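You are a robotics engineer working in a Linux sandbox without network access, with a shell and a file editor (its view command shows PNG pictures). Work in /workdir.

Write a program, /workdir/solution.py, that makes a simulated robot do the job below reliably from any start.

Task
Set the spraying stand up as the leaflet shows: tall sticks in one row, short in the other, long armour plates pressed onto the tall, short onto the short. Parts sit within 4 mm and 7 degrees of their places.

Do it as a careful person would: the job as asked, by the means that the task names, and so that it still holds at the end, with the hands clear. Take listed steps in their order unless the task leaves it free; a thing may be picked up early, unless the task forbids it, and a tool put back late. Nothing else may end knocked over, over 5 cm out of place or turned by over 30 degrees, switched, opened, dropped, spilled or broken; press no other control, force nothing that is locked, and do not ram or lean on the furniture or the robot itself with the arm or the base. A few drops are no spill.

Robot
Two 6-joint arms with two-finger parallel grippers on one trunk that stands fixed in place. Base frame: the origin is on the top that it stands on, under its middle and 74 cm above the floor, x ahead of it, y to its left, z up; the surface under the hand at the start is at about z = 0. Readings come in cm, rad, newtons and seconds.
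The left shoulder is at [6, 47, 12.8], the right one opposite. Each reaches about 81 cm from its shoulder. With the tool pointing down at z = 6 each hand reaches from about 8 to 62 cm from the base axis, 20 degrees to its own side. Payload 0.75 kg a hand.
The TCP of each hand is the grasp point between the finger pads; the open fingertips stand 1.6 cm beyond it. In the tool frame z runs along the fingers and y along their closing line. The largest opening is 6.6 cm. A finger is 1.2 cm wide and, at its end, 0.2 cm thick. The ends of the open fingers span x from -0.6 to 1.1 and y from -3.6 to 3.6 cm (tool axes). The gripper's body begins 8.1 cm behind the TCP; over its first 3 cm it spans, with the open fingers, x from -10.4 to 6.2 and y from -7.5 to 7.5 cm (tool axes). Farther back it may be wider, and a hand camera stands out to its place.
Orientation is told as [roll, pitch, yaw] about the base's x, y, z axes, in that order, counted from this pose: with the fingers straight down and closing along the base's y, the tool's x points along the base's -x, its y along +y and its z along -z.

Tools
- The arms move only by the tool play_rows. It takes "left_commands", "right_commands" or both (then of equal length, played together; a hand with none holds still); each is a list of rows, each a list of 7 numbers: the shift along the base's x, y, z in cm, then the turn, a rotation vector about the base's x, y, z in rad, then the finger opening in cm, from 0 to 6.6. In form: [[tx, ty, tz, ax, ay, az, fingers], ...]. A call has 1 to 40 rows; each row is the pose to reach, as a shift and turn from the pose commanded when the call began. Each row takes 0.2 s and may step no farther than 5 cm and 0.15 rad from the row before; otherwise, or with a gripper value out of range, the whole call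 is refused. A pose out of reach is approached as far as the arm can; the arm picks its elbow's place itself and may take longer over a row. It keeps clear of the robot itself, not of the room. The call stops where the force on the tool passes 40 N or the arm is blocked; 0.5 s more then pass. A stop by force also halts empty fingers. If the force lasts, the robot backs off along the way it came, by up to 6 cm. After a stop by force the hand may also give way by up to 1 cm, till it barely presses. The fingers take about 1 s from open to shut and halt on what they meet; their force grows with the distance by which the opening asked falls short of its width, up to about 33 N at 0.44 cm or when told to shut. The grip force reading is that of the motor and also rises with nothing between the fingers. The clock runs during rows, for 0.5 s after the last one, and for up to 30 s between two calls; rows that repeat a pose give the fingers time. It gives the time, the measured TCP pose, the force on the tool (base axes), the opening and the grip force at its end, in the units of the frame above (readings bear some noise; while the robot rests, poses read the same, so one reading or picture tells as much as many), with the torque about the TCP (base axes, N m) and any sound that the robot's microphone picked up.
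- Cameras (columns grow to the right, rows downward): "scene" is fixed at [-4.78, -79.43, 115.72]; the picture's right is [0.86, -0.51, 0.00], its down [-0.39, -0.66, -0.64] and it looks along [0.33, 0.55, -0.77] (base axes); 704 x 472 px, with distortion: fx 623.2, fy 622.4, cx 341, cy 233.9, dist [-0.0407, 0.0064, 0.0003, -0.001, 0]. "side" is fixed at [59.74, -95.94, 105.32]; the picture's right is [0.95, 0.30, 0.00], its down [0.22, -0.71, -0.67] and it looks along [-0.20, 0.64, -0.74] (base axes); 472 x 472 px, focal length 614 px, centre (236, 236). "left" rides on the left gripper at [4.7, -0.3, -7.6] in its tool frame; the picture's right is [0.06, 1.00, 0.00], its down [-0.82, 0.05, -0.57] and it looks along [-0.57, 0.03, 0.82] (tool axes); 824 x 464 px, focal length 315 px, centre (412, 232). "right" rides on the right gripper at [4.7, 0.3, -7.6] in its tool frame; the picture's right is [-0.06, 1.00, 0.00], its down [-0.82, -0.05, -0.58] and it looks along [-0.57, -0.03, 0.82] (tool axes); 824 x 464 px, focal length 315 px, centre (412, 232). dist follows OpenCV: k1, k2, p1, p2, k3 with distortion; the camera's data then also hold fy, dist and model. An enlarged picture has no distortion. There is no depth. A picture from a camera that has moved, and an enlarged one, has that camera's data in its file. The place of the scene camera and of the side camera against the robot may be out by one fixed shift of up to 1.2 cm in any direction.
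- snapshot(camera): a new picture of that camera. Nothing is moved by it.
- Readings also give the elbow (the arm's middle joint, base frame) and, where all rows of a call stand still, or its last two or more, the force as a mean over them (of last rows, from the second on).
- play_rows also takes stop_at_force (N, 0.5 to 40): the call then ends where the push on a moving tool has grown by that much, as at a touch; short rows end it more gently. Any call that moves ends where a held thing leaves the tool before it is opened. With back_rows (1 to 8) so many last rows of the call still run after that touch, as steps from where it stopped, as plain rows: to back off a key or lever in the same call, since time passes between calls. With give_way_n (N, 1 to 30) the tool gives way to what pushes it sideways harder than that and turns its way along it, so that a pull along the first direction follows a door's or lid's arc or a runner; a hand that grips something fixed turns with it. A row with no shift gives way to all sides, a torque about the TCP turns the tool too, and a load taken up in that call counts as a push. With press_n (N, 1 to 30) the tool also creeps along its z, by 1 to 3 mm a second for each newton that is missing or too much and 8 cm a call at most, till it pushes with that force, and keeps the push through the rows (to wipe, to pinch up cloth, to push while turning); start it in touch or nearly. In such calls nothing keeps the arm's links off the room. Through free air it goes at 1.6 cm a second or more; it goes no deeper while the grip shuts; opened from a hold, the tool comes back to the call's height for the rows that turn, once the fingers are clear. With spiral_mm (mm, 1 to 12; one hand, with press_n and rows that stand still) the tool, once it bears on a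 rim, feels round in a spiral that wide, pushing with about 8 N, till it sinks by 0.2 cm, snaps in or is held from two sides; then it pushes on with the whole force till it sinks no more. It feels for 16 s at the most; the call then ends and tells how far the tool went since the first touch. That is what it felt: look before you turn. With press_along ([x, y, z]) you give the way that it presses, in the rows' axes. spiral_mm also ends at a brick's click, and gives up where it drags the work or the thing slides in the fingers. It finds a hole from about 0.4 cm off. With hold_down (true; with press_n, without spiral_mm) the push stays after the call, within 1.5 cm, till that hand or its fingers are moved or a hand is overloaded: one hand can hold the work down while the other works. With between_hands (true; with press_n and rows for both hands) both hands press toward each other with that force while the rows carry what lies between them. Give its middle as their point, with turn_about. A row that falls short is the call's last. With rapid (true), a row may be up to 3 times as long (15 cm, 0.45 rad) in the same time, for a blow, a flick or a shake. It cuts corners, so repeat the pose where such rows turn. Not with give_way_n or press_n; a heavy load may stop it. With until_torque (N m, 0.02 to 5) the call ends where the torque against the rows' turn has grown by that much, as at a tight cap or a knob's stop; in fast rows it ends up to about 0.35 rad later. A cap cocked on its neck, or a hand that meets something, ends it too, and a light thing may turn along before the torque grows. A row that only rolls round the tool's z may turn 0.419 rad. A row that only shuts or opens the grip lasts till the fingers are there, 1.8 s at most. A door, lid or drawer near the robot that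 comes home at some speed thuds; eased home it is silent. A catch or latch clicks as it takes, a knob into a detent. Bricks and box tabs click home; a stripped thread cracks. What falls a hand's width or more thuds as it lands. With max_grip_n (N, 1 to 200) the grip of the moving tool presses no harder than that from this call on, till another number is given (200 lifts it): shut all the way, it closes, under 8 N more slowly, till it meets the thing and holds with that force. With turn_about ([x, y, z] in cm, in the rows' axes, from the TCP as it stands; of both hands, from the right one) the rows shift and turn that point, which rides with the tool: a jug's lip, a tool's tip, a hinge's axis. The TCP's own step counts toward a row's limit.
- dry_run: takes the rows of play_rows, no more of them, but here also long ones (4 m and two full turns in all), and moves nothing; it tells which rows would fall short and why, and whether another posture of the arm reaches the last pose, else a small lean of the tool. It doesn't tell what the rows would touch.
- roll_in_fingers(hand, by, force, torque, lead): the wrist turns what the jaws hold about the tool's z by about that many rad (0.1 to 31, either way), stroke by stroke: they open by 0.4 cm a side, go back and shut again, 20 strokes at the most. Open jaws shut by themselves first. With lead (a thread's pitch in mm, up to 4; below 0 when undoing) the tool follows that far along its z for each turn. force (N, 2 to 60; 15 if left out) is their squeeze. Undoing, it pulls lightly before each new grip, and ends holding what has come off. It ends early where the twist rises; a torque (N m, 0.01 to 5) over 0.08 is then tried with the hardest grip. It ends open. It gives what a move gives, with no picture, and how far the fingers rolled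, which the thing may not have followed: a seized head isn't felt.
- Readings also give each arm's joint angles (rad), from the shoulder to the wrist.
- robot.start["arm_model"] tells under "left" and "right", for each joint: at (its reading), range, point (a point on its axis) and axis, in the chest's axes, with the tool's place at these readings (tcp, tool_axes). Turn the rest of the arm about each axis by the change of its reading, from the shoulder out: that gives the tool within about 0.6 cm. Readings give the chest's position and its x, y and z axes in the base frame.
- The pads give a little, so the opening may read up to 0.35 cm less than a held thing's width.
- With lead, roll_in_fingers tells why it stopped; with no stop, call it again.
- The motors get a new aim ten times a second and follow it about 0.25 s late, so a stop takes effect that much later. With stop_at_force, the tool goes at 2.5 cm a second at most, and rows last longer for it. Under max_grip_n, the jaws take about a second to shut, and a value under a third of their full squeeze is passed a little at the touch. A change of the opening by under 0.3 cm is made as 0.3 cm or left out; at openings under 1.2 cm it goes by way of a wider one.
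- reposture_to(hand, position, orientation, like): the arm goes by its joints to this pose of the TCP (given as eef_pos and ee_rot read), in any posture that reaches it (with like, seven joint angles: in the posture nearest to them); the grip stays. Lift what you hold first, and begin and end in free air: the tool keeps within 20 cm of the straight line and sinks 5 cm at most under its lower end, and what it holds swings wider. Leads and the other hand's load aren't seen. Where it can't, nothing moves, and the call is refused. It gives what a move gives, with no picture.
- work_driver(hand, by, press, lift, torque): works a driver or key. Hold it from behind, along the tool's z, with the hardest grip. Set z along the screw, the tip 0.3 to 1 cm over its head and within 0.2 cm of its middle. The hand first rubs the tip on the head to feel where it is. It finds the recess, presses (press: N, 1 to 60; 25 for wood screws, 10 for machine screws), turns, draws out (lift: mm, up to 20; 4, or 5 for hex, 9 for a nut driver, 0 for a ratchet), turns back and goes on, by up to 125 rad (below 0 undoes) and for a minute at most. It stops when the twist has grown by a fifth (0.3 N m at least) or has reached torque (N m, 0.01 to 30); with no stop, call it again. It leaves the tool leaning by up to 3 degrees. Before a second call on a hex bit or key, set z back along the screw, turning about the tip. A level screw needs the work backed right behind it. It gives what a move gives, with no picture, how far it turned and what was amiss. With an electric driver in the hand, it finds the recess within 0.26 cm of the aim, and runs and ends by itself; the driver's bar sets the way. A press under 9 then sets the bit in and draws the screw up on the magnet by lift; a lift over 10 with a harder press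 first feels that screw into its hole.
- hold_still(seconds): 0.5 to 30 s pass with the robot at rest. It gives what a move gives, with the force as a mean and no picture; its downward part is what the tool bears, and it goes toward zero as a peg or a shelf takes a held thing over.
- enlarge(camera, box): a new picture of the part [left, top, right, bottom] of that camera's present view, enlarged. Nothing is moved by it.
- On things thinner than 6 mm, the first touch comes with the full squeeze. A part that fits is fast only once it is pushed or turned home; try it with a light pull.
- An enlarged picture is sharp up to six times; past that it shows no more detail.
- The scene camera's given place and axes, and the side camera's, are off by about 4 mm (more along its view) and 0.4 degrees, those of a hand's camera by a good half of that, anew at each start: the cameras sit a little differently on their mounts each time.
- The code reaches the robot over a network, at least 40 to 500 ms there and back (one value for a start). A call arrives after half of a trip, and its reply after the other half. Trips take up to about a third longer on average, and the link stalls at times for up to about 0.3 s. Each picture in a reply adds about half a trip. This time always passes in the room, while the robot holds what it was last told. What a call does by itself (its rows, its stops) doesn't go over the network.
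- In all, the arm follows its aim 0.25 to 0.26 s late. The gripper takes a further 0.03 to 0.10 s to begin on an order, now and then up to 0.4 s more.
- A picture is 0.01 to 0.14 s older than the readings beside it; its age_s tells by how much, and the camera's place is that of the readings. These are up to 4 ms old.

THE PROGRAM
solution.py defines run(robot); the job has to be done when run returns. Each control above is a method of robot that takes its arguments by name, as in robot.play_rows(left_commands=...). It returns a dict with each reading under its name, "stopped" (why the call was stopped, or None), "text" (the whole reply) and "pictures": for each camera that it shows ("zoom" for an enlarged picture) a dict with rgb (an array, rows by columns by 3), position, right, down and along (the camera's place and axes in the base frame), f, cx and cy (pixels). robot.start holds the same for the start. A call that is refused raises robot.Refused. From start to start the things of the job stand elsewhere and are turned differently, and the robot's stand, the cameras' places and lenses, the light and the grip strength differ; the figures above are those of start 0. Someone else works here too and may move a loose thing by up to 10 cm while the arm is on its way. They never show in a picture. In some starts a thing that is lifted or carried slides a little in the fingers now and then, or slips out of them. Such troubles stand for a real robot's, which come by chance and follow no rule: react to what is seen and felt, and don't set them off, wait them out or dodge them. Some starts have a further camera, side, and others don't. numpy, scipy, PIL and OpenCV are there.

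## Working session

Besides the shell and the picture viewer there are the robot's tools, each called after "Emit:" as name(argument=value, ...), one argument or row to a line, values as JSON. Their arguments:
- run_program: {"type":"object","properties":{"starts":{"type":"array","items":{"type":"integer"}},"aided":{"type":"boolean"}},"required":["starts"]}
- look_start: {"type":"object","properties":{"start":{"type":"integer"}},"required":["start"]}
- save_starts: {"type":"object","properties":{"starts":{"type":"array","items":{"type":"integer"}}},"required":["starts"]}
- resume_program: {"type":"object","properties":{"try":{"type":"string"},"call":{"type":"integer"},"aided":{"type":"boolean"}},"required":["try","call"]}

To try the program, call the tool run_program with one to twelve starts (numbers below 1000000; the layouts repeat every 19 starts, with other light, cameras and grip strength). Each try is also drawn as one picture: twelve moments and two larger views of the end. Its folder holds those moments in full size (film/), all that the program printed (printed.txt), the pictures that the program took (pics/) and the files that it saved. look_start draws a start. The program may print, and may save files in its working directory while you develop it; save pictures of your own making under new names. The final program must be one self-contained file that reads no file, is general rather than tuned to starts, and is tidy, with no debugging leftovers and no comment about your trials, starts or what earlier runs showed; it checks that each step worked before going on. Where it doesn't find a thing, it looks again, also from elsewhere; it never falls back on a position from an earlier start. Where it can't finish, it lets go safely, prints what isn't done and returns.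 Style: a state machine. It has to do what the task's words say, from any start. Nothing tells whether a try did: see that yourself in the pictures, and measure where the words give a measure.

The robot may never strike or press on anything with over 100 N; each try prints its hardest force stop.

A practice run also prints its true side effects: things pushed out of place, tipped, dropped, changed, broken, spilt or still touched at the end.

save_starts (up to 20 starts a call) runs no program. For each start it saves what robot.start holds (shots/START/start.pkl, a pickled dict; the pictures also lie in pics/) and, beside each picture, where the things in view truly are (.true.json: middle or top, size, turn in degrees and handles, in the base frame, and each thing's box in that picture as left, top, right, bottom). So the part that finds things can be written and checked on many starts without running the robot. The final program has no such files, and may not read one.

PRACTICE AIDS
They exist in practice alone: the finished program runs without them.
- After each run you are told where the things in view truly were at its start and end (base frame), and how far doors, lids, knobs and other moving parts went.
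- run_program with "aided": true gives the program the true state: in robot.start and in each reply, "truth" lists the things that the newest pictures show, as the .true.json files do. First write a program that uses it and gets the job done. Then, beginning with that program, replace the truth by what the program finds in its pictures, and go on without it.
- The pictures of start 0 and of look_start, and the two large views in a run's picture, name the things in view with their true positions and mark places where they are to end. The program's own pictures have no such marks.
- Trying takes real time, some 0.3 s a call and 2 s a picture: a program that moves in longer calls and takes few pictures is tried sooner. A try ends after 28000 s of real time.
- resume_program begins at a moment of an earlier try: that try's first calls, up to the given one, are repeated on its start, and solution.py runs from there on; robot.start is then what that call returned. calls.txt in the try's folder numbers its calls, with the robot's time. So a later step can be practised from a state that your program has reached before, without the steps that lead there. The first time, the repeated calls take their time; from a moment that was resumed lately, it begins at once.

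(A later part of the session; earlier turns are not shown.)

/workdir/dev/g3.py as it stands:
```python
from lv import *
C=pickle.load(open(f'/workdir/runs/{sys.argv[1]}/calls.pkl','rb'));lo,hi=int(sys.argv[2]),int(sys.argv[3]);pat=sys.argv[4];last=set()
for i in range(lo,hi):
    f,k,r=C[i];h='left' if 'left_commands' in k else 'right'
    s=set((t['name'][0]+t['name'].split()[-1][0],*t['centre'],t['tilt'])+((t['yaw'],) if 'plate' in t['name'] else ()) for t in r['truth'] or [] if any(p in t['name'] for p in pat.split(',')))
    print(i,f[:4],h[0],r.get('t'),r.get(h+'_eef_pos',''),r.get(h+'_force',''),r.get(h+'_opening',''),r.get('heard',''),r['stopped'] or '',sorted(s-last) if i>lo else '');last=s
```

Emit:
run_program(
  starts=[52,53,54,55,56,57,58,59,60,61,62,63],
  aided=true,
)

```text
start 52: the program ran to its end; ended at 772 s after 451 calls; force stops 0; side effects: none; picture: runs/028_start52/film.png
truly, at the start (base frame, cm): tall painting stick middle [44.0, 19.0, 6.1], turned -90.0 degrees; tall painting stick middle [44.0, 24.0, 6.1], turned -90.0 degrees; tall painting stick middle [44.0, 29.0, 6.1], turned -90.0 degrees; tall painting stick middle [44.0, 34.0, 6.1], turned -90.0 degrees; short painting stick middle [44.0, -19.0, 4.6], turned -90.0 degrees; short painting stick middle [44.0, -24.0, 4.6], turned -90.0 degrees; short painting stick middle [44.0, -29.0, 4.6], turned -90.0 degrees; short painting stick middle [44.0, -34.0, 4.6], turned -90.0 degrees; long bent armour plate middle [49.6, 12.0, 1.5], turned 90.0 degrees; long bent armour plate middle [37.4, 39.1, 1.5], turned -25.0 degrees; long bent armour plate middle [23.0, -9.2, 1.5], turned 20.0 degrees; long bent armour plate middle [27.6, 30.4, 1.5], turned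 125.0 degrees; short bent armour plate middle [43.5, -14.8, 1.5], turned 19.0 degrees; short bent armour plate middle [39.3, -39.3, 1.5], turned -106.0 degrees; short bent armour plate middle [21.1, -2.0, 1.5], turned 168.0 degrees; short bent armour plate middle [14.7, -22.1, 0.7], turned 167.0 degrees
truly, at the end (base frame, cm): tall painting stick middle [44.1, -8.1, 6.5], turned -157.0 degrees; tall painting stick middle [44.1, 2.7, 6.5], turned -78.0 degrees; tall painting stick middle [44.1, 8.1, 6.5], turned -116.0 degrees; tall painting stick middle [44.1, -2.7, 6.5], turned -116.0 degrees; short painting stick middle [38.7, 8.1, 5.0], turned -132.0 degrees; short painting stick middle [38.7, -8.1, 5.0], turned -168.0 degrees; short painting stick middle [38.7, 2.7, 5.0], turned -71.0 degrees; short painting stick middle [41.5, -0.8, 3.8], turned 145.0 degrees; long bent armour plate middle [44.1, 8.1, 11.2], turned 77.0 degrees; long bent armour plate middle [44.1, 2.7, 11.2], turned 90.0 degrees; long bent armour plate middle [44.1, -2.7, 11.2], turned -86.0 degrees; long bent armour plate middle [44.1, -8.1, 11.2], turned 115.0 degrees; short bent armour plate middle [43.5, -14.8, 1.5], turned 19.0 degrees; short bent armour plate middle [39.3, -39.3, 1.5], turned -106.0 degrees; short bent armour plate middle [38.7, 2.7, 8.2], turned 91.0 degrees; short bent armour plate middle [14.7, -22.1, 0.7], turned 167.0 degrees
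Could not bring the part over its place: the short stick does not show in the fingers
Could not bring the part over its place: the short stick does not show in the fingers
Could not decide which part goes where next: no short stick is in sight and in reach
Could not decide which part goes where next: no short stick is in sight and in reach
Not done: short stick 2, short plate 1, short plate 2, short plate 4
real 1385 cpu 114 troubles 14

start 53: the program ran to its end; ended at 1116 s after 582 calls; force stops 0; side effects: none; picture: runs/028_start53/film.png
truly, at the start (base frame, cm): tall painting stick middle [44.0, 14.0, 6.1], turned -90.0 degrees; tall painting stick middle [44.0, 19.0, 6.1], turned -90.0 degrees; tall painting stick middle [44.0, 24.0, 6.1], turned -90.0 degrees; tall painting stick middle [44.0, 29.0, 6.1], turned -90.0 degrees; short painting stick middle [44.0, -24.0, 4.6], turned -90.0 degrees; short painting stick middle [44.0, -29.0, 4.6], turned -90.0 degrees; short painting stick middle [44.0, -34.0, 4.6], turned -90.0 degrees; short painting stick middle [44.0, -39.0, 4.6], turned -90.0 degrees; long bent armour plate middle [50.2, 14.8, 1.5], turned 157.0 degrees; long bent armour plate middle [48.8, 23.2, 1.5], turned 69.0 degrees; long bent armour plate middle [27.3, -16.2, 1.5], turned -99.0 degrees; long bent armour plate middle [14.9, 11.4, 0.7], turned 29.0 degrees; short bent armour plate middle [32.2, -19.4, 1.5], turned 68.0 degrees; short bent armour plate middle [40.8, -29.5, 1.5], turned -111.0 degrees; short bent armour plate middle [14.3, -4.5, 0.7], turned -17.0 degrees; short bent armour plate middle [17.1, -30.2, 0.7], turned 35.0 degrees
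truly, at the end (base frame, cm): tall painting stick middle [44.1, -13.1, 6.5], turned -154.0 degrees; tall painting stick middle [44.1, -7.7, 6.5], turned -172.0 degrees; tall painting stick middle [44.1, 3.1, 6.5], turned -106.0 degrees; tall painting stick middle [44.1, -2.3, 6.5], turned -112.0 degrees; short painting stick middle [38.7, 3.1, 5.0], turned -44.0 degrees; short painting stick middle [38.7, -13.1, 5.0], turned -104.0 degrees; short painting stick middle [38.7, -7.7, 5.0], turned -117.0 degrees; short painting stick middle [38.7, -2.3, 5.0], turned 150.0 degrees; long bent armour plate middle [44.1, 3.1, 11.2], turned 89.0 degrees; long bent armour plate middle [44.1, -7.7, 11.2], turned -89.0 degrees; long bent armour plate middle [44.1, -2.3, 11.2], turned 89.0 degrees; long bent armour plate middle [44.1, -13.1, 11.2], turned 88.0 degrees; short bent armour plate middle [38.7, -2.3, 8.2], turned 90.0 degrees; short bent armour plate middle [38.7, -13.1, 8.2], turned -90.0 degrees; short bent armour plate middle [38.7, 3.1, 8.2], turned -91.0 degrees; short bent armour plate middle [38.7, -7.7, 8.2], turned 89.0 degrees
The stand is set up.
real 1811 cpu 108 troubles 0

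start 54: the program ran to its end; ended at 867 s after 449 calls; force stops 0; side effects: none; picture: runs/028_start54/film.png
truly, at the start (base frame, cm): tall painting stick middle [44.0, 14.0, 6.1], turned -90.0 degrees; tall painting stick middle [44.0, 19.0, 6.1], turned -90.0 degrees; tall painting stick middle [44.0, 24.0, 6.1], turned -90.0 degrees; tall painting stick middle [44.0, 29.0, 6.1], turned -90.0 degrees; short painting stick middle [44.0, -24.0, 4.6], turned -90.0 degrees; short painting stick middle [44.0, -29.0, 4.6], turned -90.0 degrees; short painting stick middle [44.0, -34.0, 4.6], turned -90.0 degrees; short painting stick middle [44.0, -39.0, 4.6], turned -90.0 degrees; long bent armour plate middle [31.2, -2.1, 1.5], turned 13.0 degrees; long bent armour plate middle [30.1, 32.7, 1.5], turned 161.0 degrees; long bent armour plate middle [18.1, -14.3, 0.7], turned 177.0 degrees; long bent armour plate middle [27.2, -7.0, 1.5], turned -142.0 degrees; short bent armour plate middle [32.6, -16.5, 1.5], turned 142.0 degrees; short bent armour plate middle [50.4, -42.9, 1.5], turned -17.0 degrees; short bent armour plate middle [21.1, -0.9, 1.5], turned -41.0 degrees; short bent armour plate middle [20.0, -34.3, 1.3], turned -54.0 degrees
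truly, at the end (base frame, cm): tall painting stick middle [44.1, -13.1, 6.5], turned -174.0 degrees; tall painting stick middle [44.1, -7.7, 6.5], turned 177.0 degrees; tall painting stick middle [44.1, 3.1, 6.5], turned -109.0 degrees; tall painting stick middle [44.1, -2.3, 6.5], turned -108.0 degrees; short painting stick middle [42.0, 0.7, 3.8], turned 82.0 degrees; short painting stick middle [38.7, 3.0, 5.0], turned -135.0 degrees; short painting stick middle [38.7, -7.8, 5.0], turned -120.0 degrees; short painting stick middle [38.7, -2.4, 5.0], turned -38.0 degrees; long bent armour plate middle [44.1, 3.1, 11.2], turned -89.0 degrees; long bent armour plate middle [44.1, -13.1, 11.2], turned 80.0 degrees; long bent armour plate middle [44.1, -7.7, 11.2], turned -91.0 degrees; long bent armour plate middle [44.1, -2.3, 11.2], turned -92.0 degrees; short bent armour plate middle [32.6, -16.5, 1.5], turned 142.0 degrees; short bent armour plate middle [50.4, -42.9, 1.5], turned -17.0 degrees; short bent armour plate middle [21.1, -0.9, 1.5], turned -41.0 degrees; short bent armour plate middle [19.9, -34.3, 1.3], turned -55.0 degrees
Could not decide which part goes where next: no short stick is in sight and in reach
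Could not decide which part goes where next: no short stick is in sight and in reach
Could not decide which part goes where next: no short stick is in sight and in reach
Not done: short stick 1, short plate 1, short plate 2, short plate 3, short plate 4
real 1485 cpu 98 troubles 18

start 55: the program ran to its end; ended at 944 s after 595 calls; force stops 0; side effects: none; picture: runs/028_start55/film.png
truly, at the start (base frame, cm): tall painting stick middle [44.0, 9.0, 6.1], turned -90.0 degrees; tall painting stick middle [44.0, 14.0, 6.1], turned -90.0 degrees; tall painting stick middle [44.0, 19.0, 6.1], turned -90.0 degrees; tall painting stick middle [44.0, 24.0, 6.1], turned -90.0 degrees; short painting stick middle [44.0, -29.0, 4.6], turned -90.0 degrees; short painting stick middle [44.0, -34.0, 4.6], turned -90.0 degrees; short painting stick middle [44.0, -39.0, 4.6], turned -90.0 degrees; short painting stick middle [44.0, -44.0, 4.6], turned -90.0 degrees; long bent armour plate middle [35.1, 10.7, 1.5], turned 46.0 degrees; long bent armour plate middle [39.8, 20.8, 1.5], turned 168.0 degrees; long bent armour plate middle [24.7, -1.9, 1.5], turned -89.0 degrees; long bent armour plate middle [30.0, -12.5, 1.5], turned 22.0 degrees; short bent armour plate middle [47.7, -26.6, 1.5], turned 128.0 degrees; short bent armour plate middle [35.3, -47.0, 1.5], turned 169.0 degrees; short bent armour plate middle [19.5, -16.3, 1.1], turned -171.0 degrees; short bent armour plate middle [23.6, -40.6, 1.5], turned 172.0 degrees
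truly, at the end (base frame, cm): tall painting stick middle [44.1, -18.2, 6.5], turned -143.0 degrees; tall painting stick middle [44.1, -12.8, 6.5], turned -164.0 degrees; tall painting stick middle [44.1, -7.4, 6.5], turned -169.0 degrees; tall painting stick middle [44.1, -2.0, 6.5], turned -121.0 degrees; short painting stick middle [38.7, -18.2, 5.0], turned -87.0 degrees; short painting stick middle [38.8, -12.8, 5.0], turned -122.0 degrees; short painting stick middle [38.7, -7.4, 5.0], turned -105.0 degrees; short painting stick middle [38.7, -2.0, 5.0], turned -51.0 degrees; long bent armour plate middle [44.1, -2.0, 11.2], turned 90.0 degrees; long bent armour plate middle [44.1, -12.8, 11.2], turned -90.0 degrees; long bent armour plate middle [44.1, -18.2, 11.2], turned -90.0 degrees; long bent armour plate middle [44.1, -7.4, 11.2], turned 90.0 degrees; short bent armour plate middle [38.7, -7.4, 8.2], turned 90.0 degrees; short bent armour plate middle [38.7, -2.0, 8.2], turned -90.0 degrees; short bent armour plate middle [38.8, -12.8, 8.2], turned -90.0 degrees; short bent armour plate middle [38.7, -18.2, 8.2], turned -89.0 degrees
Could not line the part up just above its place: the long plate does not come over its place
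The stand is set up.
real 1661 cpu 102 troubles 1

start 56: the program ran to its end; ended at 1109 s after 636 calls; force stops 0; side effects: none; picture: runs/028_start56/film.png
truly, at the start (base frame, cm): tall painting stick middle [44.0, 19.0, 6.1], turned -90.0 degrees; tall painting stick middle [44.0, 24.0, 6.1], turned -90.0 degrees; tall painting stick middle [44.0, 29.0, 6.1], turned -90.0 degrees; tall painting stick middle [44.0, 34.0, 6.1], turned -90.0 degrees; short painting stick middle [44.0, -19.0, 4.6], turned -90.0 degrees; short painting stick middle [44.0, -24.0, 4.6], turned -90.0 degrees; short painting stick middle [44.0, -29.0, 4.6], turned -90.0 degrees; short painting stick middle [44.0, -34.0, 4.6], turned -90.0 degrees; long bent armour plate middle [31.5, 20.9, 1.5], turned -11.0 degrees; long bent armour plate middle [40.1, 25.7, 1.5], turned -93.0 degrees; long bent armour plate middle [14.6, -4.9, 0.7], turned 108.0 degrees; long bent armour plate middle [13.3, 5.8, 0.7], turned 149.0 degrees; short bent armour plate middle [38.7, 15.9, 1.5], turned 17.0 degrees; short bent armour plate middle [32.9, -30.7, 1.5], turned 11.0 degrees; short bent armour plate middle [25.5, -0.5, 1.5], turned 59.0 degrees; short bent armour plate middle [19.9, -27.7, 1.3], turned 147.0 degrees
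truly, at the end (base frame, cm): tall painting stick middle [44.3, -8.0, 6.5], turned -159.0 degrees; tall painting stick middle [44.1, 8.2, 6.5], turned -104.0 degrees; tall painting stick middle [44.2, -2.7, 6.5], turned -132.0 degrees; tall painting stick middle [44.1, 2.7, 6.5], turned -116.0 degrees; short painting stick middle [38.6, 8.1, 5.0], turned -6.0 degrees; short painting stick middle [38.9, -8.1, 5.0], turned -129.0 degrees; short painting stick middle [38.8, -2.7, 5.0], turned -121.0 degrees; short painting stick middle [38.8, 2.7, 5.0], turned -113.0 degrees; long bent armour plate middle [44.1, 2.7, 11.2], turned 89.0 degrees; long bent armour plate middle [44.3, -8.0, 11.2], turned 93.0 degrees; long bent armour plate middle [44.2, -2.7, 11.2], turned -89.0 degrees; long bent armour plate middle [44.1, 8.2, 11.2], turned -90.0 degrees; short bent armour plate middle [38.8, 2.7, 8.2], turned -89.0 degrees; short bent armour plate middle [38.6, 8.1, 8.2], turned 91.0 degrees; short bent armour plate middle [38.8, -2.7, 8.2], turned 92.0 degrees; short bent armour plate middle [38.9, -8.1, 8.2], turned 89.0 degrees
Could not line the part up just above its place: the tall stick does not come over its place
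Could not turn a mounted plate into line: the fingers do not get round the long plate
The stand is set up.
real 1821 cpu 116 troubles 2

start 57: the program ran to its end; ended at 1011 s after 588 calls; force stops 0; side effects: none; picture: runs/028_start57/film.png
truly, at the start (base frame, cm): tall painting stick middle [44.0, 9.0, 6.1], turned -90.0 degrees; tall painting stick middle [44.0, 14.0, 6.1], turned -90.0 degrees; tall painting stick middle [44.0, 19.0, 6.1], turned -90.0 degrees; tall painting stick middle [44.0, 24.0, 6.1], turned -90.0 degrees; short painting stick middle [44.0, -29.0, 4.6], turned -90.0 degrees; short painting stick middle [44.0, -34.0, 4.6], turned -90.0 degrees; short painting stick middle [44.0, -39.0, 4.6], turned -90.0 degrees; short painting stick middle [44.0, -44.0, 4.6], turned -90.0 degrees; long bent armour plate middle [35.1, 4.6, 1.5], turned -14.0 degrees; long bent armour plate middle [48.5, 31.4, 1.0], turned -19.0 degrees; long bent armour plate middle [15.6, -7.0, 0.7], turned -141.0 degrees; long bent armour plate middle [25.6, 23.4, 1.5], turned 119.0 degrees; short bent armour plate middle [38.7, -24.5, 1.5], turned 83.0 degrees; short bent armour plate middle [46.2, -48.2, 1.5], turned 133.0 degrees; short bent armour plate middle [23.2, -6.7, 1.5], turned 99.0 degrees; short bent armour plate middle [27.6, -32.7, 1.5], turned 81.0 degrees
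truly, at the end (base frame, cm): tall painting stick middle [44.2, -18.1, 6.5], turned -147.0 degrees; tall painting stick middle [44.1, -12.8, 6.5], turned -165.0 degrees; tall painting stick middle [44.1, -2.0, 6.5], turned -103.0 degrees; tall painting stick middle [44.1, -7.4, 6.5], turned -88.0 degrees; short painting stick middle [38.7, -18.2, 5.0], turned -105.0 degrees; short painting stick middle [38.8, -12.8, 5.0], turned -120.0 degrees; short painting stick middle [38.7, -7.4, 5.0], turned -112.0 degrees; short painting stick middle [38.7, -2.0, 5.0], turned -77.0 degrees; long bent armour plate middle [44.1, -7.4, 11.2], turned 90.0 degrees; long bent armour plate middle [44.1, -12.8, 11.2], turned -90.0 degrees; long bent armour plate middle [44.1, -2.0, 11.2], turned 90.0 degrees; long bent armour plate middle [44.2, -18.1, 11.2], turned 90.0 degrees; short bent armour plate middle [38.8, -12.8, 8.2], turned 90.0 degrees; short bent armour plate middle [38.7, -7.4, 8.2], turned -90.0 degrees; short bent armour plate middle [38.7, -2.0, 8.2], turned 90.0 degrees; short bent armour plate middle [38.7, -18.2, 8.2], turned 90.0 degrees
Could not line the part up just above its place: the long plate does not come over its place
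The stand is set up.
real 1725 cpu 108 troubles 1

start 58: the program ran to its end; ended at 946 s after 591 calls; force stops 0; side effects: none; picture: runs/028_start58/film.png
truly, at the start (base frame, cm): tall painting stick middle [44.0, 14.0, 6.1], turned -90.0 degrees; tall painting stick middle [44.0, 19.0, 6.1], turned -90.0 degrees; tall painting stick middle [44.0, 24.0, 6.1], turned -90.0 degrees; tall painting stick middle [44.0, 29.0, 6.1], turned -90.0 degrees; short painting stick middle [44.0, -24.0, 4.6], turned -90.0 degrees; short painting stick middle [44.0, -29.0, 4.6], turned -90.0 degrees; short painting stick middle [44.0, -34.0, 4.6], turned -90.0 degrees; short painting stick middle [44.0, -39.0, 4.6], turned -90.0 degrees; long bent armour plate middle [39.4, 10.6, 1.5], turned -24.0 degrees; long bent armour plate middle [36.6, 22.6, 1.5], turned -140.0 degrees; long bent armour plate middle [19.0, -15.4, 1.1], turned -20.0 degrees; long bent armour plate middle [29.9, 9.1, 1.5], turned 1.0 degrees; short bent armour plate middle [40.9, -22.0, 1.5], turned 89.0 degrees; short bent armour plate middle [30.9, -42.6, 1.5], turned -150.0 degrees; short bent armour plate middle [23.4, -22.9, 1.5], turned -75.0 degrees; short bent armour plate middle [23.0, -36.0, 1.5], turned 30.0 degrees
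truly, at the end (base frame, cm): tall painting stick middle [44.2, -13.1, 6.5], turned -179.0 degrees; tall painting stick middle [44.2, -7.7, 6.5], turned -160.0 degrees; tall painting stick middle [44.1, 3.1, 6.5], turned -106.0 degrees; tall painting stick middle [44.1, -2.3, 6.5], turned -106.0 degrees; short painting stick middle [38.8, -13.1, 5.0], turned -101.0 degrees; short painting stick middle [38.8, -7.7, 5.0], turned -7.0 degrees; short painting stick middle [38.8, 3.1, 5.0], turned -59.0 degrees; short painting stick middle [38.7, -2.4, 5.0], turned -89.0 degrees; long bent armour plate middle [44.2, -7.7, 11.2], turned 89.0 degrees; long bent armour plate middle [44.2, -13.1, 11.2], turned 93.0 degrees; long bent armour plate middle [44.1, -2.3, 11.2], turned -89.0 degrees; long bent armour plate middle [44.1, 3.1, 11.2], turned 88.0 degrees; short bent armour plate middle [38.8, -13.1, 8.2], turned -90.0 degrees; short bent armour plate middle [38.8, 3.1, 8.2], turned -89.0 degrees; short bent armour plate middle [38.7, -2.4, 8.2], turned -90.0 degrees; short bent armour plate middle [38.8, -7.7, 8.2], turned 91.0 degrees
The stand is set up.
real 1676 cpu 107 troubles 0

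start 59: the program ran to its end; ended at 1105 s after 690 calls; force stops 0; side effects: none; picture: runs/028_start59/film.png
truly, at the start (base frame, cm): tall painting stick middle [44.0, 14.0, 6.1], turned -90.0 degrees; tall painting stick middle [44.0, 19.0, 6.1], turned -90.0 degrees; tall painting stick middle [44.0, 24.0, 6.1], turned -90.0 degrees; tall painting stick middle [44.0, 29.0, 6.1], turned -90.0 degrees; short painting stick middle [44.0, -24.0, 4.6], turned -90.0 degrees; short painting stick middle [44.0, -29.0, 4.6], turned -90.0 degrees; short painting stick middle [44.0, -34.0, 4.6], turned -90.0 degrees; short painting stick middle [44.0, -39.0, 4.6], turned -90.0 degrees; long bent armour plate middle [31.5, 5.7, 1.5], turned -90.0 degrees; long bent armour plate middle [42.5, 36.6, 1.0], turned 13.0 degrees; long bent armour plate middle [25.2, 26.9, 1.5], turned -85.0 degrees; long bent armour plate middle [21.2, 9.3, 1.5], turned 76.0 degrees; short bent armour plate middle [46.3, -19.3, 1.5], turned -40.0 degrees; short bent armour plate middle [52.0, -45.4, 0.7], turned 114.0 degrees; short bent armour plate middle [24.2, -7.6, 1.5], turned -27.0 degrees; short bent armour plate middle [17.2, -32.3, 0.7], turned -89.0 degrees
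truly, at the end (base frame, cm): tall painting stick middle [44.1, -13.1, 6.5], turned 166.0 degrees; tall painting stick middle [44.1, -7.7, 6.5], turned -162.0 degrees; tall painting stick middle [44.2, 3.1, 6.5], turned -105.0 degrees; tall painting stick middle [44.1, -2.3, 6.5], turned -121.0 degrees; short painting stick middle [38.8, 3.2, 5.0], turned -144.0 degrees; short painting stick middle [38.6, -13.0, 5.0], turned -30.0 degrees; short painting stick middle [38.7, -7.7, 5.0], turned -139.0 degrees; short painting stick middle [38.8, -2.2, 5.0], turned -117.0 degrees; long bent armour plate middle [44.1, -7.7, 11.2], turned -89.0 degrees; long bent armour plate middle [44.1, -13.1, 11.2], turned -89.0 degrees; long bent armour plate middle [44.2, 3.1, 11.2], turned 91.0 degrees; long bent armour plate middle [44.1, -2.3, 11.2], turned 87.0 degrees; short bent armour plate middle [38.8, 3.2, 8.2], turned -90.0 degrees; short bent armour plate middle [38.8, -2.2, 8.2], turned -90.0 degrees; short bent armour plate middle [38.6, -13.0, 8.2], turned -89.0 degrees; short bent armour plate middle [38.7, -7.7, 8.2], turned -91.0 degrees
Could not press a plate onto its stick: the short plate does not go onto its pin
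The stand is set up.
real 1878 cpu 97 troubles 1

start 60: the program ran to its end; ended at 1211 s after 588 calls; force stops 0; side effects: none; picture: runs/028_start60/film.png
truly, at the start (base frame, cm): tall painting stick middle [44.0, 19.0, 6.1], turned -90.0 degrees; tall painting stick middle [44.0, 24.0, 6.1], turned -90.0 degrees; tall painting stick middle [44.0, 29.0, 6.1], turned -90.0 degrees; tall painting stick middle [44.0, 34.0, 6.1], turned -90.0 degrees; short painting stick middle [44.0, -19.0, 4.6], turned -90.0 degrees; short painting stick middle [44.0, -24.0, 4.6], turned -90.0 degrees; short painting stick middle [44.0, -29.0, 4.6], turned -90.0 degrees; short painting stick middle [44.0, -34.0, 4.6], turned -90.0 degrees; long bent armour plate middle [48.3, 16.0, 1.5], turned 71.0 degrees; long bent armour plate middle [31.6, 37.7, 1.5], turned 63.0 degrees; long bent armour plate middle [22.7, 22.3, 1.5], turned 138.0 degrees; long bent armour plate middle [27.0, 1.4, 1.5], turned 35.0 degrees; short bent armour plate middle [44.5, -14.9, 1.5], turned -143.0 degrees; short bent armour plate middle [51.5, -30.4, 1.0], turned -89.0 degrees; short bent armour plate middle [26.1, 8.8, 1.5], turned 76.0 degrees; short bent armour plate middle [24.0, -25.1, 1.5], turned -17.0 degrees
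truly, at the end (base frame, cm): tall painting stick middle [44.1, -8.2, 6.5], turned 180.0 degrees; tall painting stick middle [44.1, 2.7, 6.5], turned -72.0 degrees; tall painting stick middle [44.1, 8.1, 6.5], turned -108.0 degrees; tall painting stick middle [44.1, -2.8, 6.5], turned -136.0 degrees; short painting stick middle [38.7, 2.7, 5.0], turned -110.0 degrees; short painting stick middle [38.7, 8.0, 5.0], turned -47.0 degrees; short painting stick middle [38.7, -8.2, 5.0], turned -102.0 degrees; short painting stick middle [38.7, -2.8, 5.0], turned -119.0 degrees; long bent armour plate middle [44.1, 8.1, 11.2], turned 90.0 degrees; long bent armour plate middle [44.1, 2.7, 11.2], turned 90.0 degrees; long bent armour plate middle [44.1, -8.2, 11.2], turned 89.0 degrees; long bent armour plate middle [44.1, -2.8, 11.2], turned 90.0 degrees; short bent armour plate middle [38.7, 8.0, 8.2], turned 90.0 degrees; short bent armour plate middle [38.7, -8.2, 8.2], turned -89.0 degrees; short bent armour plate middle [38.7, 2.7, 8.2], turned 91.0 degrees; short bent armour plate middle [38.7, -2.8, 8.2], turned 90.0 degrees
The stand is set up.
real 2271 cpu 136 troubles 0

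start 61: the program ran to its end; ended at 961 s after 574 calls; force stops 0; side effects: none; picture: runs/028_start61/film.png
truly, at the start (base frame, cm): tall painting stick middle [44.0, 14.0, 6.1], turned -90.0 degrees; tall painting stick middle [44.0, 19.0, 6.1], turned -90.0 degrees; tall painting stick middle [44.0, 24.0, 6.1], turned -90.0 degrees; tall painting stick middle [44.0, 29.0, 6.1], turned -90.0 degrees; short painting stick middle [44.0, -24.0, 4.6], turned -90.0 degrees; short painting stick middle [44.0, -29.0, 4.6], turned -90.0 degrees; short painting stick middle [44.0, -34.0, 4.6], turned -90.0 degrees; short painting stick middle [44.0, -39.0, 4.6], turned -90.0 degrees; long bent armour plate middle [48.8, 10.3, 1.5], turned 17.0 degrees; long bent armour plate middle [48.5, 29.0, 1.5], turned -104.0 degrees; long bent armour plate middle [23.6, 12.1, 1.5], turned -68.0 degrees; long bent armour plate middle [25.0, 31.0, 1.5], turned -83.0 degrees; short bent armour plate middle [32.4, 0.0, 1.5], turned -25.0 degrees; short bent armour plate middle [48.1, -40.4, 1.5], turned -4.0 degrees; short bent armour plate middle [21.2, -11.2, 1.5], turned 87.0 degrees; short bent armour plate middle [20.7, -29.8, 1.5], turned -22.0 degrees
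truly, at the end (base frame, cm): tall painting stick middle [44.1, -13.1, 6.5], turned 172.0 degrees; tall painting stick middle [44.1, -7.7, 6.5], turned -177.0 degrees; tall painting stick middle [44.1, 3.1, 6.5], turned -105.0 degrees; tall painting stick middle [44.1, -2.4, 6.5], turned -108.0 degrees; short painting stick middle [38.7, 3.1, 5.0], turned -48.0 degrees; short painting stick middle [38.7, -13.2, 5.0], turned -105.0 degrees; short painting stick middle [38.7, -7.8, 5.0], turned -114.0 degrees; short painting stick middle [38.8, -2.4, 5.0], turned -111.0 degrees; long bent armour plate middle [44.1, 3.1, 11.2], turned -89.0 degrees; long bent armour plate middle [44.1, -2.4, 11.2], turned -90.0 degrees; long bent armour plate middle [44.1, -13.1, 11.2], turned -90.0 degrees; long bent armour plate middle [44.1, -7.7, 11.2], turned -90.0 degrees; short bent armour plate middle [38.7, -13.2, 8.2], turned 90.0 degrees; short bent armour plate middle [38.8, -2.4, 8.2], turned 90.0 degrees; short bent armour plate middle [38.7, 3.1, 8.2], turned 91.0 degrees; short bent armour plate middle [38.7, -7.8, 8.2], turned 90.0 degrees
The stand is set up.
real 1725 cpu 106 troubles 0

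start 62: the program ran to its end; ended at 1013 s after 571 calls; force stops 0; side effects: none; picture: runs/028_start62/film.png
truly, at the start (base frame, cm): tall painting stick middle [39.0, 19.0, 6.1], turned -90.0 degrees; tall painting stick middle [39.0, 24.0, 6.1], turned -90.0 degrees; tall painting stick middle [39.0, 29.0, 6.1], turned -90.0 degrees; tall painting stick middle [39.0, 34.0, 6.1], turned -90.0 degrees; short painting stick middle [39.0, -19.0, 4.6], turned -90.0 degrees; short painting stick middle [39.0, -24.0, 4.6], turned -90.0 degrees; short painting stick middle [39.0, -29.0, 4.6], turned -90.0 degrees; short painting stick middle [39.0, -34.0, 4.6], turned -90.0 degrees; long bent armour plate middle [47.0, 17.8, 0.9], turned 73.0 degrees; long bent armour plate middle [47.1, 38.3, 0.9], turned 110.0 degrees; long bent armour plate middle [21.8, 37.2, 1.5], turned 17.0 degrees; long bent armour plate middle [24.9, 0.0, 1.5], turned -59.0 degrees; short bent armour plate middle [26.9, -16.5, 1.5], turned -110.0 degrees; short bent armour plate middle [43.9, -39.0, 1.5], turned 174.0 degrees; short bent armour plate middle [18.0, 5.7, 1.5], turned -161.0 degrees; short bent armour plate middle [21.7, -29.6, 1.5], turned -146.0 degrees
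truly, at the end (base frame, cm): tall painting stick middle [39.2, -8.1, 6.5], turned -165.0 degrees; tall painting stick middle [39.1, 8.1, 6.5], turned -104.0 degrees; tall painting stick middle [39.1, -2.7, 6.5], turned -55.0 degrees; tall painting stick middle [39.1, 2.7, 6.5], turned -134.0 degrees; short painting stick middle [33.7, 8.0, 5.0], turned -164.0 degrees; short painting stick middle [33.8, 2.7, 5.0], turned -172.0 degrees; short painting stick middle [33.8, -8.2, 5.0], turned -99.0 degrees; short painting stick middle [33.8, -2.8, 5.0], turned -118.0 degrees; long bent armour plate middle [39.1, 8.1, 11.2], turned 91.0 degrees; long bent armour plate middle [39.1, 2.7, 11.2], turned 91.0 degrees; long bent armour plate middle [39.2, -8.1, 11.2], turned 91.0 degrees; long bent armour plate middle [39.1, -2.7, 11.2], turned -89.0 degrees; short bent armour plate middle [33.8, -2.8, 8.2], turned -91.0 degrees; short bent armour plate middle [33.8, -8.2, 8.2], turned -91.0 degrees; short bent armour plate middle [33.8, 2.7, 8.2], turned -89.0 degrees; short bent armour plate middle [33.7, 8.0, 8.2], turned 90.0 degrees
The stand is set up.
real 1714 cpu 109 troubles 0

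start 63: the program ran to its end; ended at 941 s after 542 calls; force stops 0; side effects: none; picture: runs/028_start63/film.png
truly, at the start (base frame, cm): tall painting stick middle [39.0, 19.0, 6.1], turned -90.0 degrees; tall painting stick middle [39.0, 24.0, 6.1], turned -90.0 degrees; tall painting stick middle [39.0, 29.0, 6.1], turned -90.0 degrees; tall painting stick middle [39.0, 34.0, 6.1], turned -90.0 degrees; short painting stick middle [39.0, -19.0, 4.6], turned -90.0 degrees; short painting stick middle [39.0, -24.0, 4.6], turned -90.0 degrees; short painting stick middle [39.0, -29.0, 4.6], turned -90.0 degrees; short painting stick middle [39.0, -34.0, 4.6], turned -90.0 degrees; long bent armour plate middle [26.3, -9.1, 1.5], turned 150.0 degrees; long bent armour plate middle [26.6, 39.2, 1.5], turned -12.0 degrees; long bent armour plate middle [22.6, 7.8, 1.5], turned -118.0 degrees; long bent armour plate middle [16.7, 16.4, 1.5], turned -46.0 degrees; short bent armour plate middle [26.5, -1.2, 1.5], turned 69.0 degrees; short bent armour plate middle [26.3, -34.2, 1.5], turned 84.0 degrees; short bent armour plate middle [23.0, -20.1, 1.5], turned -138.0 degrees; short bent armour plate middle [14.2, -23.9, 0.7], turned 74.0 degrees
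truly, at the end (base frame, cm): tall painting stick middle [39.2, -8.1, 6.5], turned -163.0 degrees; tall painting stick middle [39.1, -2.7, 6.5], turned -62.0 degrees; tall painting stick middle [39.1, 2.7, 6.5], turned -119.0 degrees; tall painting stick middle [39.1, 8.1, 6.5], turned -113.0 degrees; short painting stick middle [33.7, 8.1, 5.0], turned -148.0 degrees; short painting stick middle [33.8, -8.1, 5.0], turned -119.0 degrees; short painting stick middle [33.8, -2.8, 5.0], turned -122.0 degrees; short painting stick middle [33.7, 2.6, 5.0], turned -109.0 degrees; long bent armour plate middle [39.2, -8.1, 11.2], turned 92.0 degrees; long bent armour plate middle [39.1, 2.7, 11.2], turned -89.0 degrees; long bent armour plate middle [39.1, -2.7, 11.2], turned -91.0 degrees; long bent armour plate middle [39.1, 8.1, 11.2], turned -89.0 degrees; short bent armour plate middle [33.7, 8.1, 8.2], turned 90.0 degrees; short bent armour plate middle [33.8, -2.8, 8.2], turned 90.0 degrees; short bent armour plate middle [33.7, 2.6, 8.2], turned -90.0 degrees; short bent armour plate middle [33.8, -8.1, 8.2], turned -89.0 degrees
The stand is set up.
real 1628 cpu 96 troubles 0
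```

```bash
cd /workdir/dev; for s in 52 54; do echo == $s; n=$(grep -n "Could" ../runs/028_start$s/trace.txt | head -1 | cut -d: -f1); sed -n "$((n-16)),$((n+8))p" ../runs/028_start$s/trace.txt | cut -c1-200; done; python3 g6.py 028
```

```text
== 52
CARRY>ALIGN call 315-317 look 82 t 566.3 cpu 0.2  hold [ 0.65 -0.    1.43] found 0.85 seen 1.00 miss [0.41 3.03]
ALIGN>INSERT call 317-322 look 85 t None cpu 1.1  hold [ 0.67 -0.01  1.38] found 0.80 seen 1.00 miss [0.06 2.02]
INSERT>RELEASE call 322-327 look 86 t 577.1 cpu 0.2  hold [ 0.68 -0.    1.35] found 0.75 seen 1.00 miss [0.15 0.03]
RELEASE>CHECK call 327-329 look 86 t 580.7 cpu 0.0 
CHECK>CHOOSE call 329-330 look 87 t None cpu 0.8 [ 0.    0.01 -0.03 -0.23 -0.36 -0.17]False
CHOOSE>APPROACH call 330-330 look 87 t None cpu 0.2 right short stick [ 43.6  -33.57   4.63] up[-0.  0.  1.] w1.2 -> 5 cost 2.3 z[ 0.18  0.18 -0.97]
APPROACH>GRIP call 330-332 look 88 t None cpu 0.2 
GRIP>CARRY call 332-341 look 89 t 600.0 cpu 0.1 
CARRY>ALIGN call 341-343 look 90 t 605.0 cpu 0.2  hold [ 0.33 -0.01  1.5 ] found 0.75 seen 1.00 miss [0.31 2.82]
ALIGN>INSERT call 343-346 look 92 t None cpu 0.7  hold [ 0.38 -0.01  1.64] found 0.78 seen 1.00 miss [0.14 1.67]
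INSERT>RELEASE call 346-351 look 93 t 613.2 cpu 0.2  hold [ 0.37 -0.    1.63] found 0.80 seen 1.00 miss [ 0.08 -0.04]
RELEASE>CHECK call 351-353 look 93 t 617.1 cpu 0.0 
CHECK>CHOOSE call 353-354 look 94 t None cpu 0.3 [ 0.02  0.01  0.01 -0.24 -0.03 -0.33]False
CHOOSE>APPROACH call 354-354 look 94 t None cpu 0.2 right short stick [ 43.59 -28.53   4.63] up[ 0. -0.  1.] w1.2 -> 6 cost 2.4 z[ 0.35  0.2  -0.91]
APPROACH>GRIP call 354-356 look 95 t None cpu 0.2 
GRIP>CARRY call 356-365 look 96 t 635.4 cpu 0.1 
## Could not bring the part over its place: the short stick does not show in the fingers
CARRY>RECOVER call 365-366 look 97 t None cpu 0.2  hold [0.52 0.   1.5 ] found 0.42 seen 1.00 miss [32.13  3.  ]
RECOVER>CARRY call 366-366 look 97 t None cpu 0.0  hold [0.52 0.   1.5 ] found 0.42 seen 1.00 miss [32.13  3.  ]
## Could not bring the part over its place: the short stick does not show in the fingers
CARRY>RECOVER call 366-367 look 98 t None cpu 0.2  hold [0.52 0.   1.5 ] found 0.47 seen 1.00 miss [32.13  3.01]
RECOVER>CARRY call 367-367 look 98 t None cpu 0.0  hold [0.52 0.   1.5 ] found 0.47 seen 1.00 miss [32.13  3.01]
CARRY>ALIGN call 367-369 look 99 t 641.0 cpu 0.2  hold [ 0.56 -0.01  1.52] found 0.57 seen 1.00 miss [0.1  3.02]
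ALIGN>INSERT call 369-376 look 102 t None cpu 1.4  hold [ 0.59 -0.01  1.47] found 0.88 seen 1.00 miss [0.1  1.56]
INSERT>RELEASE call 376-380 look 103 t 653.2 cpu 0.2  hold [ 0.59 -0.    1.49] found 0.85 seen 1.00 miss [ 0.11 -0.06]
== 54
CHOOSE>SEARCH call 412-412 look 112 t None cpu 0.0 
SEARCH>CHOOSE call 412-414 look 113 t None cpu 0.8 [0, 0, 1, 0]
CHOOSE>SEARCH call 414-414 look 113 t None cpu 0.0 
SEARCH>CHOOSE call 414-416 look 114 t None cpu 0.4 [0, 0, 1, 0]
CHOOSE>SEARCH call 416-416 look 114 t None cpu 0.0 
SEARCH>CHOOSE call 416-418 look 115 t None cpu 1.3 [0, 0, 1, 0]
CHOOSE>SEARCH call 418-418 look 115 t None cpu 0.0 
SEARCH>CHOOSE call 418-420 look 116 t None cpu 0.3 [0, 0, 1, 0]
CHOOSE>APPROACH call 420-420 look 116 t None cpu 0.1 right short stick [ 43.86 -28.58   4.63] up[0. 0. 1.] w1.2 -> 7 cost 2.6 z[ 0.29  0.29 -0.91]
APPROACH>GRIP call 420-422 look 117 t None cpu 0.4 
GRIP>CARRY call 422-429 look 118 t 827.4 cpu 0.1 
CARRY>ALIGN call 429-431 look 119 t 833.1 cpu 0.3  hold [0.62 0.03 1.46] found 0.65 seen 1.00 miss [0.34 2.57]
ALIGN>INSERT call 431-435 look 121 t None cpu 1.3  hold [0.63 0.04 1.44] found 0.85 seen 1.00 miss [0.15 2.08]
INSERT>RELEASE call 435-440 look 122 t 845.9 cpu 0.2  hold [0.63 0.05 1.44] found 0.88 seen 1.00 miss [0.03 0.02]
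RELEASE>CHECK call 440-442 look 122 t 850.5 cpu 0.0 
CHECK>CHOOSE call 442-443 look 123 t None cpu 1.0 [-0.02  0.07 -0.02 -0.79 -0.13  0.67]False
## Could not decide which part goes where next: no short stick is in sight and in reach
CHOOSE>RECOVER call 443-443 look 123 t None cpu 0.5 
RECOVER>CHOOSE call 443-445 look 124 t None cpu 1.5 
## Could not decide which part goes where next: no short stick is in sight and in reach
CHOOSE>RECOVER call 445-445 look 124 t None cpu 1.0 
RECOVER>CHOOSE call 445-447 look 125 t None cpu 0.6 
## Could not decide which part goes where next: no short stick is in sight and in reach
CHOOSE>RECOVER call 447-447 look 125 t None cpu 0.6 
## Not done: short stick 1, short plate 1, short plate 2, short plate 3, short plate 4
028_start52 431 ('PRESS', 1) l tcp in stand [-2.4  2.6  9.7] F [5.5, -5.7, 3.1] J [ 26   1  10   0  25 102  38] 
028_start52 432 ('PRESS', 2) l tcp in stand [-2.4  2.7  9.3] F [4.8, -5.6, 2.9] J [  1   0   0   4 163] 
028_start52 433 ('PRESS', 3) l tcp in stand [-2.2  2.6  9.7] F [2.3, -1.9, -2.3] J [ 0  0  4  0 13 33] 
028_start56 530 ('PRESS', 2) l tcp in stand [-3.4  7.2  9.2] F [1.6, -0.6, 2.7] J [ 8  4  2  7  4 13  2] 
028_start56 531 ('PRESS', 3) l tcp in stand [-3.6  7.1  9. ] F [-0.8, 2.1, 5.9] J [ 5  0 14  1 17  7  2] 
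028_start59 498 ('PRESS', 1) r tcp in stand [-2.9 -7.9  9.4] F [1.8, 0.8, 2.9] J [ 1  1  6  2 98 57  4] 
028_start59 533 ('PRESS', 1) r tcp in stand [-3.1  8.3  9.4] F [9.7, 14.9, 2.1] J [ 1  8  0  1  7 38  2] 
```

```bash
cd /workdir/dev; sed -n '/call 40[0-9]-/,/call 44[0-9]-/p' ../runs/028_start52/trace.txt | cut -c1-170 | head -20; python3 g3.py 028_start52 427 440 stick | cut -c1-330; echo; grep -n "call 3[6-9][0-9]-" ../runs/028_start54/trace.txt | cut -c1-170 | head -30
```

```text
INSERT>RELEASE call 401-406 look 111 t 691.2 cpu 0.2  hold [0.47 0.   1.61] found 0.70 seen 1.00 miss [ 0.07 -0.01]
RELEASE>CHECK call 406-408 look 111 t 694.8 cpu 0.0 
CHECK>CHOOSE call 408-409 look 112 t None cpu 1.2 [-0.02 -0.01  0.01 -0.1   0.04 -0.38]False
CHOOSE>APPROACH call 409-409 look 112 t None cpu 0.5 left short plate [20.51 -1.39  1.32] up[-0.02 -0.    1.  ] w1.8 -> 6 cost 3.1 z[ 0.15 -0.03 -0.99]
APPROACH>GRIP call 409-412 look 113 t None cpu 3.4 
GRIP>CARRY call 412-421 look 114 t 724.4 cpu 2.3 
CARRY>ALIGN call 421-423 look 115 t 728.8 cpu 0.3  hold [ 0.05 -0.01  1.27] found 0.82 seen 1.00 miss [0.32 3.41]
ALIGN>PRESS call 423-430 look 118 t None cpu 2.1  hold [-0.03 -0.02  1.35] found 0.84 seen 1.00 miss [0.02 1.18]
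PRESS>RELEASE call 430-445 look 118 t 757.8 cpu 0.1  hold [-0.03 -0.02  1.35] found 0.84 seen 1.00 miss [ 0.19 -0.23]
RELEASE>CHECK call 445-447 look 118 t 761.4 cpu 0.0 
427 snap r None      
428 play l 736.5 [38.91, 3.14, 10.58] [7.7, -8.5, 0.8] 1.72   []
429 snap r None      []
430 play l 738.5 [38.71, 3.15, 10.13] [5.5, -6.2, 1.1] 1.72   []
431 play l 740.1 [38.66, 3.2, 9.68] [5.5, -5.7, 3.1] 1.69   [('ss', 38.7, -8.1, 5.0, 1), ('ss', 38.7, -2.6, 5.1, 3), ('ss', 38.7, 2.7, 5.0, 1), ('ss', 38.8, 7.9, 5.2, 3), ('ts', 44.2, -8.1, 6.5, 1), ('ts', 44.2, -2.7, 6.5, 0), ('ts', 44.2, 8.0, 6.5, 1)]
432 play l 741.3 [38.65, 3.28, 9.34] [4.8, -5.6, 2.9] 1.69   [('ss', 38.7, 2.8, 5.0, 3), ('ss', 38.7, 8.1, 5.0, 0), ('ss', 38.8, -8.2, 5.0, 3), ('ss', 38.9, -2.5, 7.2, 5), ('ts', 44.0, -8.0, 6.5, 3), ('ts', 44.1, -2.7, 6.5, 0), ('ts', 44.3, 8.2, 6.5, 2)]
433 play l 743.1 [38.81, 3.11, 9.68] [2.3, -1.9, -2.3] 1.69   [('ss', 38.7, -8.1, 5.0, 0), ('ss', 38.7, 2.7, 5.0, 0), ('ss', 41.5, -0.8, 3.8, 90), ('ts', 44.1, -8.1, 6.5, 0), ('ts', 44.1, 8.1, 6.5, 0)]
434 play l 744.7 [38.86, 3.01, 10.2] [5.1, -6.4, -0.9] 1.69   []
435 play l 745.9 [38.81, 3.08, 10.43] [-0.1, 0.7, -5.4] 1.69   []
436 play l 747.5 [38.77, 3.15, 9.97] [2.1, -4.0, -2.0] 1.67   []
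437 play l 749.1 [38.73, 3.18, 9.5] [5.1, -7.6, 0.5] 1.67   []
438 play l 750.4 [38.67, 3.33, 9.31] [-2.3, 2.2, 4.4] 1.67   [('ss', 38.6, 2.8, 5.0, 3)]
439 play l 751.5 [38.73, 3.23, 9.26] [6.5, -7.1, 13.2] 1.67   [('ss', 38.7, 2.8, 4.9, 1)]

98:RELEASE>CHECK call 360-362 look 93 t 684.9 cpu 0.0 
99:CHECK>CHOOSE call 362-363 look 94 t None cpu 0.8 [ 0.04 -0.01  0.01 -0.19 -0.03  0.57]False
100:CHOOSE>APPROACH call 363-363 look 94 t None cpu 0.1 right short stick [ 43.83 -33.61   4.63] up[-0. -0.  1.] w1.2 -> 5 cost 2.3 z[ 0.18  0.18 -0.97]
101:APPROACH>GRIP call 363-365 look 95 t None cpu 0.4 
102:GRIP>CARRY call 365-372 look 96 t 704.1 cpu 0.1 
103:CARRY>ALIGN call 372-374 look 97 t 709.4 cpu 0.3  hold [0.3  0.04 1.3 ] found 0.82 seen 1.00 miss [0.27 3.03]
104:ALIGN>INSERT call 374-380 look 100 t None cpu 1.4  hold [0.3  0.05 1.28] found 0.72 seen 1.00 miss [0.11 1.55]
105:INSERT>RELEASE call 380-385 look 101 t 723.1 cpu 0.2  hold [0.29 0.05 1.3 ] found 0.70 seen 1.00 miss [0.07 0.04]
106:RELEASE>CHECK call 385-387 look 101 t 727.9 cpu 0.0 
107:CHECK>CHOOSE call 387-388 look 102 t None cpu 0.4 [-0.02  0.05  0.01 -0.08  0.11  0.74]False
108:CHOOSE>SEARCH call 388-388 look 102 t None cpu 0.0 
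109:SEARCH>CHOOSE call 388-390 look 103 t None cpu 0.6 [0, 0, 1, 0]
110:CHOOSE>SEARCH call 390-390 look 103 t None cpu 0.0 
111:SEARCH>CHOOSE call 390-393 look 104 t None cpu 0.8 [0, 0, 1, 0]
112:CHOOSE>SEARCH call 393-393 look 104 t None cpu 0.0 
113:SEARCH>CHOOSE call 393-396 look 105 t None cpu 0.5 [0, 0, 1, 0]
114:CHOOSE>SEARCH call 396-396 look 105 t None cpu 0.0 
115:SEARCH>CHOOSE call 396-398 look 106 t None cpu 0.7 [0, 0, 1, 0]
116:CHOOSE>SEARCH call 398-398 look 106 t None cpu 0.0 
117:SEARCH>CHOOSE call 398-400 look 107 t None cpu 0.5 [0, 0, 1, 0]
```

```bash
cd /workdir/dev; python3 g3.py 028_start54 350 388 "short painting" | cut -c1-260 | grep -v "snap.*\[\]"; sed -n 90,98p ../runs/028_start54/trace.txt | cut -c1-200; cat g6.py
```

```text
350 play r 669.0 [38.31, -1.95, 7.99] [1.4, 2.3, 5.8] 1.05   
352 play r 670.9 [38.4, -1.8, 7.74] [1.6, 3.0, 2.1] 1.05   [('ss', 38.7, -2.3, 6.4, 1)]
354 play r 673.3 [38.37, -1.85, 7.34] [3.5, 6.9, 3.3] 1.05   [('ss', 38.7, -2.3, 5.9, 1)]
356 play r 675.7 [38.26, -1.92, 6.82] [4.8, 8.2, 6.0] 1.05   [('ss', 38.6, -2.4, 5.4, 4), ('ss', 38.7, 3.0, 5.0, 0)]
357 play r 677.5 [38.27, -1.93, 6.54] [5.9, 11.2, 9.7] 1.05   [('ss', 38.6, -2.4, 5.2, 4)]
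358 play r 678.9 [38.28, -1.94, 6.51] [3.6, 7.2, 10.4] 1.05   [('ss', 38.6, -2.4, 5.1, 3)]
359 play r 680.3 [38.28, -1.92, 6.36] [2.9, 5.8, 9.6] 1.05   [('ss', 38.6, -2.4, 5.0, 3)]
360 play r 682.3 [38.27, -1.91, 6.37] [0.2, -2.1, 0.2] 2.75   [('ss', 38.8, -2.3, 5.0, 0), ('ss', 42.1, 0.8, 4.1, 80)]
361 play r 684.9 [36.81, -2.57, 9.9] [-0.2, -0.6, -4.6] 2.75   [('ss', 42.0, 0.8, 3.8, 90)]
363 play r 690.8 [42.9, -34.95, 11.34] [1.2, 0.5, 3.0] 2.75   []
365 play r 693.4 [43.47, -34.22, 8.28] [1.2, 0.5, 2.9] 2.75   []
367 play r 696.3 [43.97, -33.9, 5.99] [1.8, 0.3, 3.4] 2.75   []
368 play r 698.1 [43.87, -33.87, 5.93] [2.1, 0.5, 3.2] 1.05   [('ss', 43.9, -33.9, 4.6, 0)]
369 play r 700.3 [43.93, -33.86, 6.64] [0.4, -1.6, -3.6] 1.05   [('ss', 44.0, -33.9, 5.3, 1)]
370 play r 701.7 [43.95, -33.87, 7.12] [-1.7, -0.9, -5.4] 1.05   [('ss', 44.0, -33.9, 5.7, 1)]
371 play r 704.1 [44.12, -33.81, 9.33] [-1.3, 0.1, -4.5] 1.05   [('ss', 44.2, -33.9, 8.0, 1)]
373 play r 709.4 [38.63, -7.32, 9.47] [-2.9, -4.6, 0.9] 1.05   [('ss', 38.8, -7.8, 8.1, 1)]
375 play r 712.6 [38.51, -7.41, 8.47] [-3.2, -4.6, 0.5] 1.05   [('ss', 38.7, -7.9, 7.2, 1)]
376 play r 714.0 [38.58, -7.3, 8.03] [1.7, 2.7, 2.8] 1.05   [('ss', 38.7, -7.8, 6.7, 1)]
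378 play r 716.0 [38.57, -7.21, 7.82] [1.1, 1.1, 1.8] 1.05   [('ss', 38.7, -7.7, 6.5, 1)]
380 play r 718.3 [38.53, -7.2, 7.23] [2.4, 2.2, 3.6] 1.05   [('ss', 38.7, -7.7, 5.9, 1), ('ss', 42.0, 0.7, 3.8, 90)]
381 play r 719.7 [38.51, -7.23, 7.0] [2.3, 4.9, 3.8] 1.05   [('ss', 38.7, -7.7, 5.7, 1)]
383 play r 721.7 [38.5, -7.25, 6.46] [4.3, 5.1, 3.7] 1.05   [('ss', 38.7, -7.7, 5.2, 1)]
384 play r 723.1 [38.5, -7.29, 6.31] [3.8, 4.5, 3.7] 1.05   [('ss', 38.7, -7.7, 5.0, 1)]
385 play r 725.5 [38.48, -7.27, 6.28] [0.2, 1.7, 0.5] 2.75   [('ss', 38.7, -7.7, 5.0, 0)]
386 play r 727.9 [37.22, -7.66, 10.56] [-0.4, -2.6, -3.5] 2.75   []
RELEASE>CHECK call 331-333 look 85 t 634.8 cpu 0.0 
CHECK>CHOOSE call 333-334 look 86 t None cpu 1.4 [-0.03  0.06  0.01 -0.28 -0.07  0.57]False
CHOOSE>APPROACH call 334-334 look 86 t None cpu 0.1 right short stick [ 43.79 -38.64   4.63] up[-0.  0.  1.] w1.2 -> 6 cost 2.4 z[ 0.18  0.18 -0.97]
APPROACH>GRIP call 334-337 look 87 t None cpu 0.2 
GRIP>CARRY call 337-346 look 88 t 658.7 cpu 0.2 
CARRY>ALIGN call 346-348 look 89 t 664.5 cpu 0.3  hold [0.25 0.04 1.47] found 0.82 seen 1.00 miss [0.05 2.86]
ALIGN>INSERT call 348-354 look 92 t None cpu 0.8  hold [0.26 0.04 1.48] found 0.72 seen 1.00 miss [0.08 1.37]
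INSERT>RELEASE call 354-360 look 93 t 680.3 cpu 0.2  hold [0.25 0.04 1.47] found 0.75 seen 1.00 miss [ 0.1  -0.03]
RELEASE>CHECK call 360-362 look 93 t 684.9 cpu 0.0 
from lv import *
import re,glob,os
rows=[]
for d in sorted(sum((glob.glob(f'/workdir/runs/{p}_start*') for p in sys.argv[1].split(',')),[])):
    if not os.path.exists(d+'/calls.pkl'): continue
    C=pickle.load(open(d+'/calls.pkl','rb'));L=pickle.load(open(d+'/log.pkl','rb'))
    if not L or not C[5][2].get('truth'): continue
    S=L[min(len(L)-1,30)]['stand']
    state={}
    for l in open(d+'/trace.txt'):
        m=re.match(r'(\w+)>\w+ call (\d+)-(\d+)',l)
        if m:
            for i in range(int(m[2]),int(m[3])): state[i]=(m[1],i-int(m[2]))
    prev=None
    for i,(f,k,r) in enumerate(C):
        T=r.get('truth')
        if not T or f!='play_rows': continue
        st=[t for t in T if 'stick' in t['name'] and t['centre'][2] in(6.5,5.0,6.4,4.9) and abs(apply(inv(S),t['centre'])[1])<10 and abs(apply(inv(S),t['centre'])[0])<4]
        h='left' if 'left_commands' in k else 'right';tcp=np.array(r[h+'_eef_pos'])
        if prev:
            J=[]
            for t in prev:
                if np.linalg.norm((t['centre']-tcp)[:2])<2.8: continue
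                u=min([u for u in T if u['name']==t['name']] or [t],key=lambda u:np.linalg.norm(np.subtract(u['centre'],t['centre'])))
                if np.linalg.norm(np.subtract(u['centre'],t['centre']))<0.8: J.append(abs((u['yaw']-t['yaw']+180)%360-180))
            if J and max(J)>12:
                print(d[-11:],i,state.get(i),h[0],'tcp in stand',apply(inv(S),tcp).round(1),'F',r[h+'_force'],'J',np.int_(J),r.get('heard',''))
        prev=st
```

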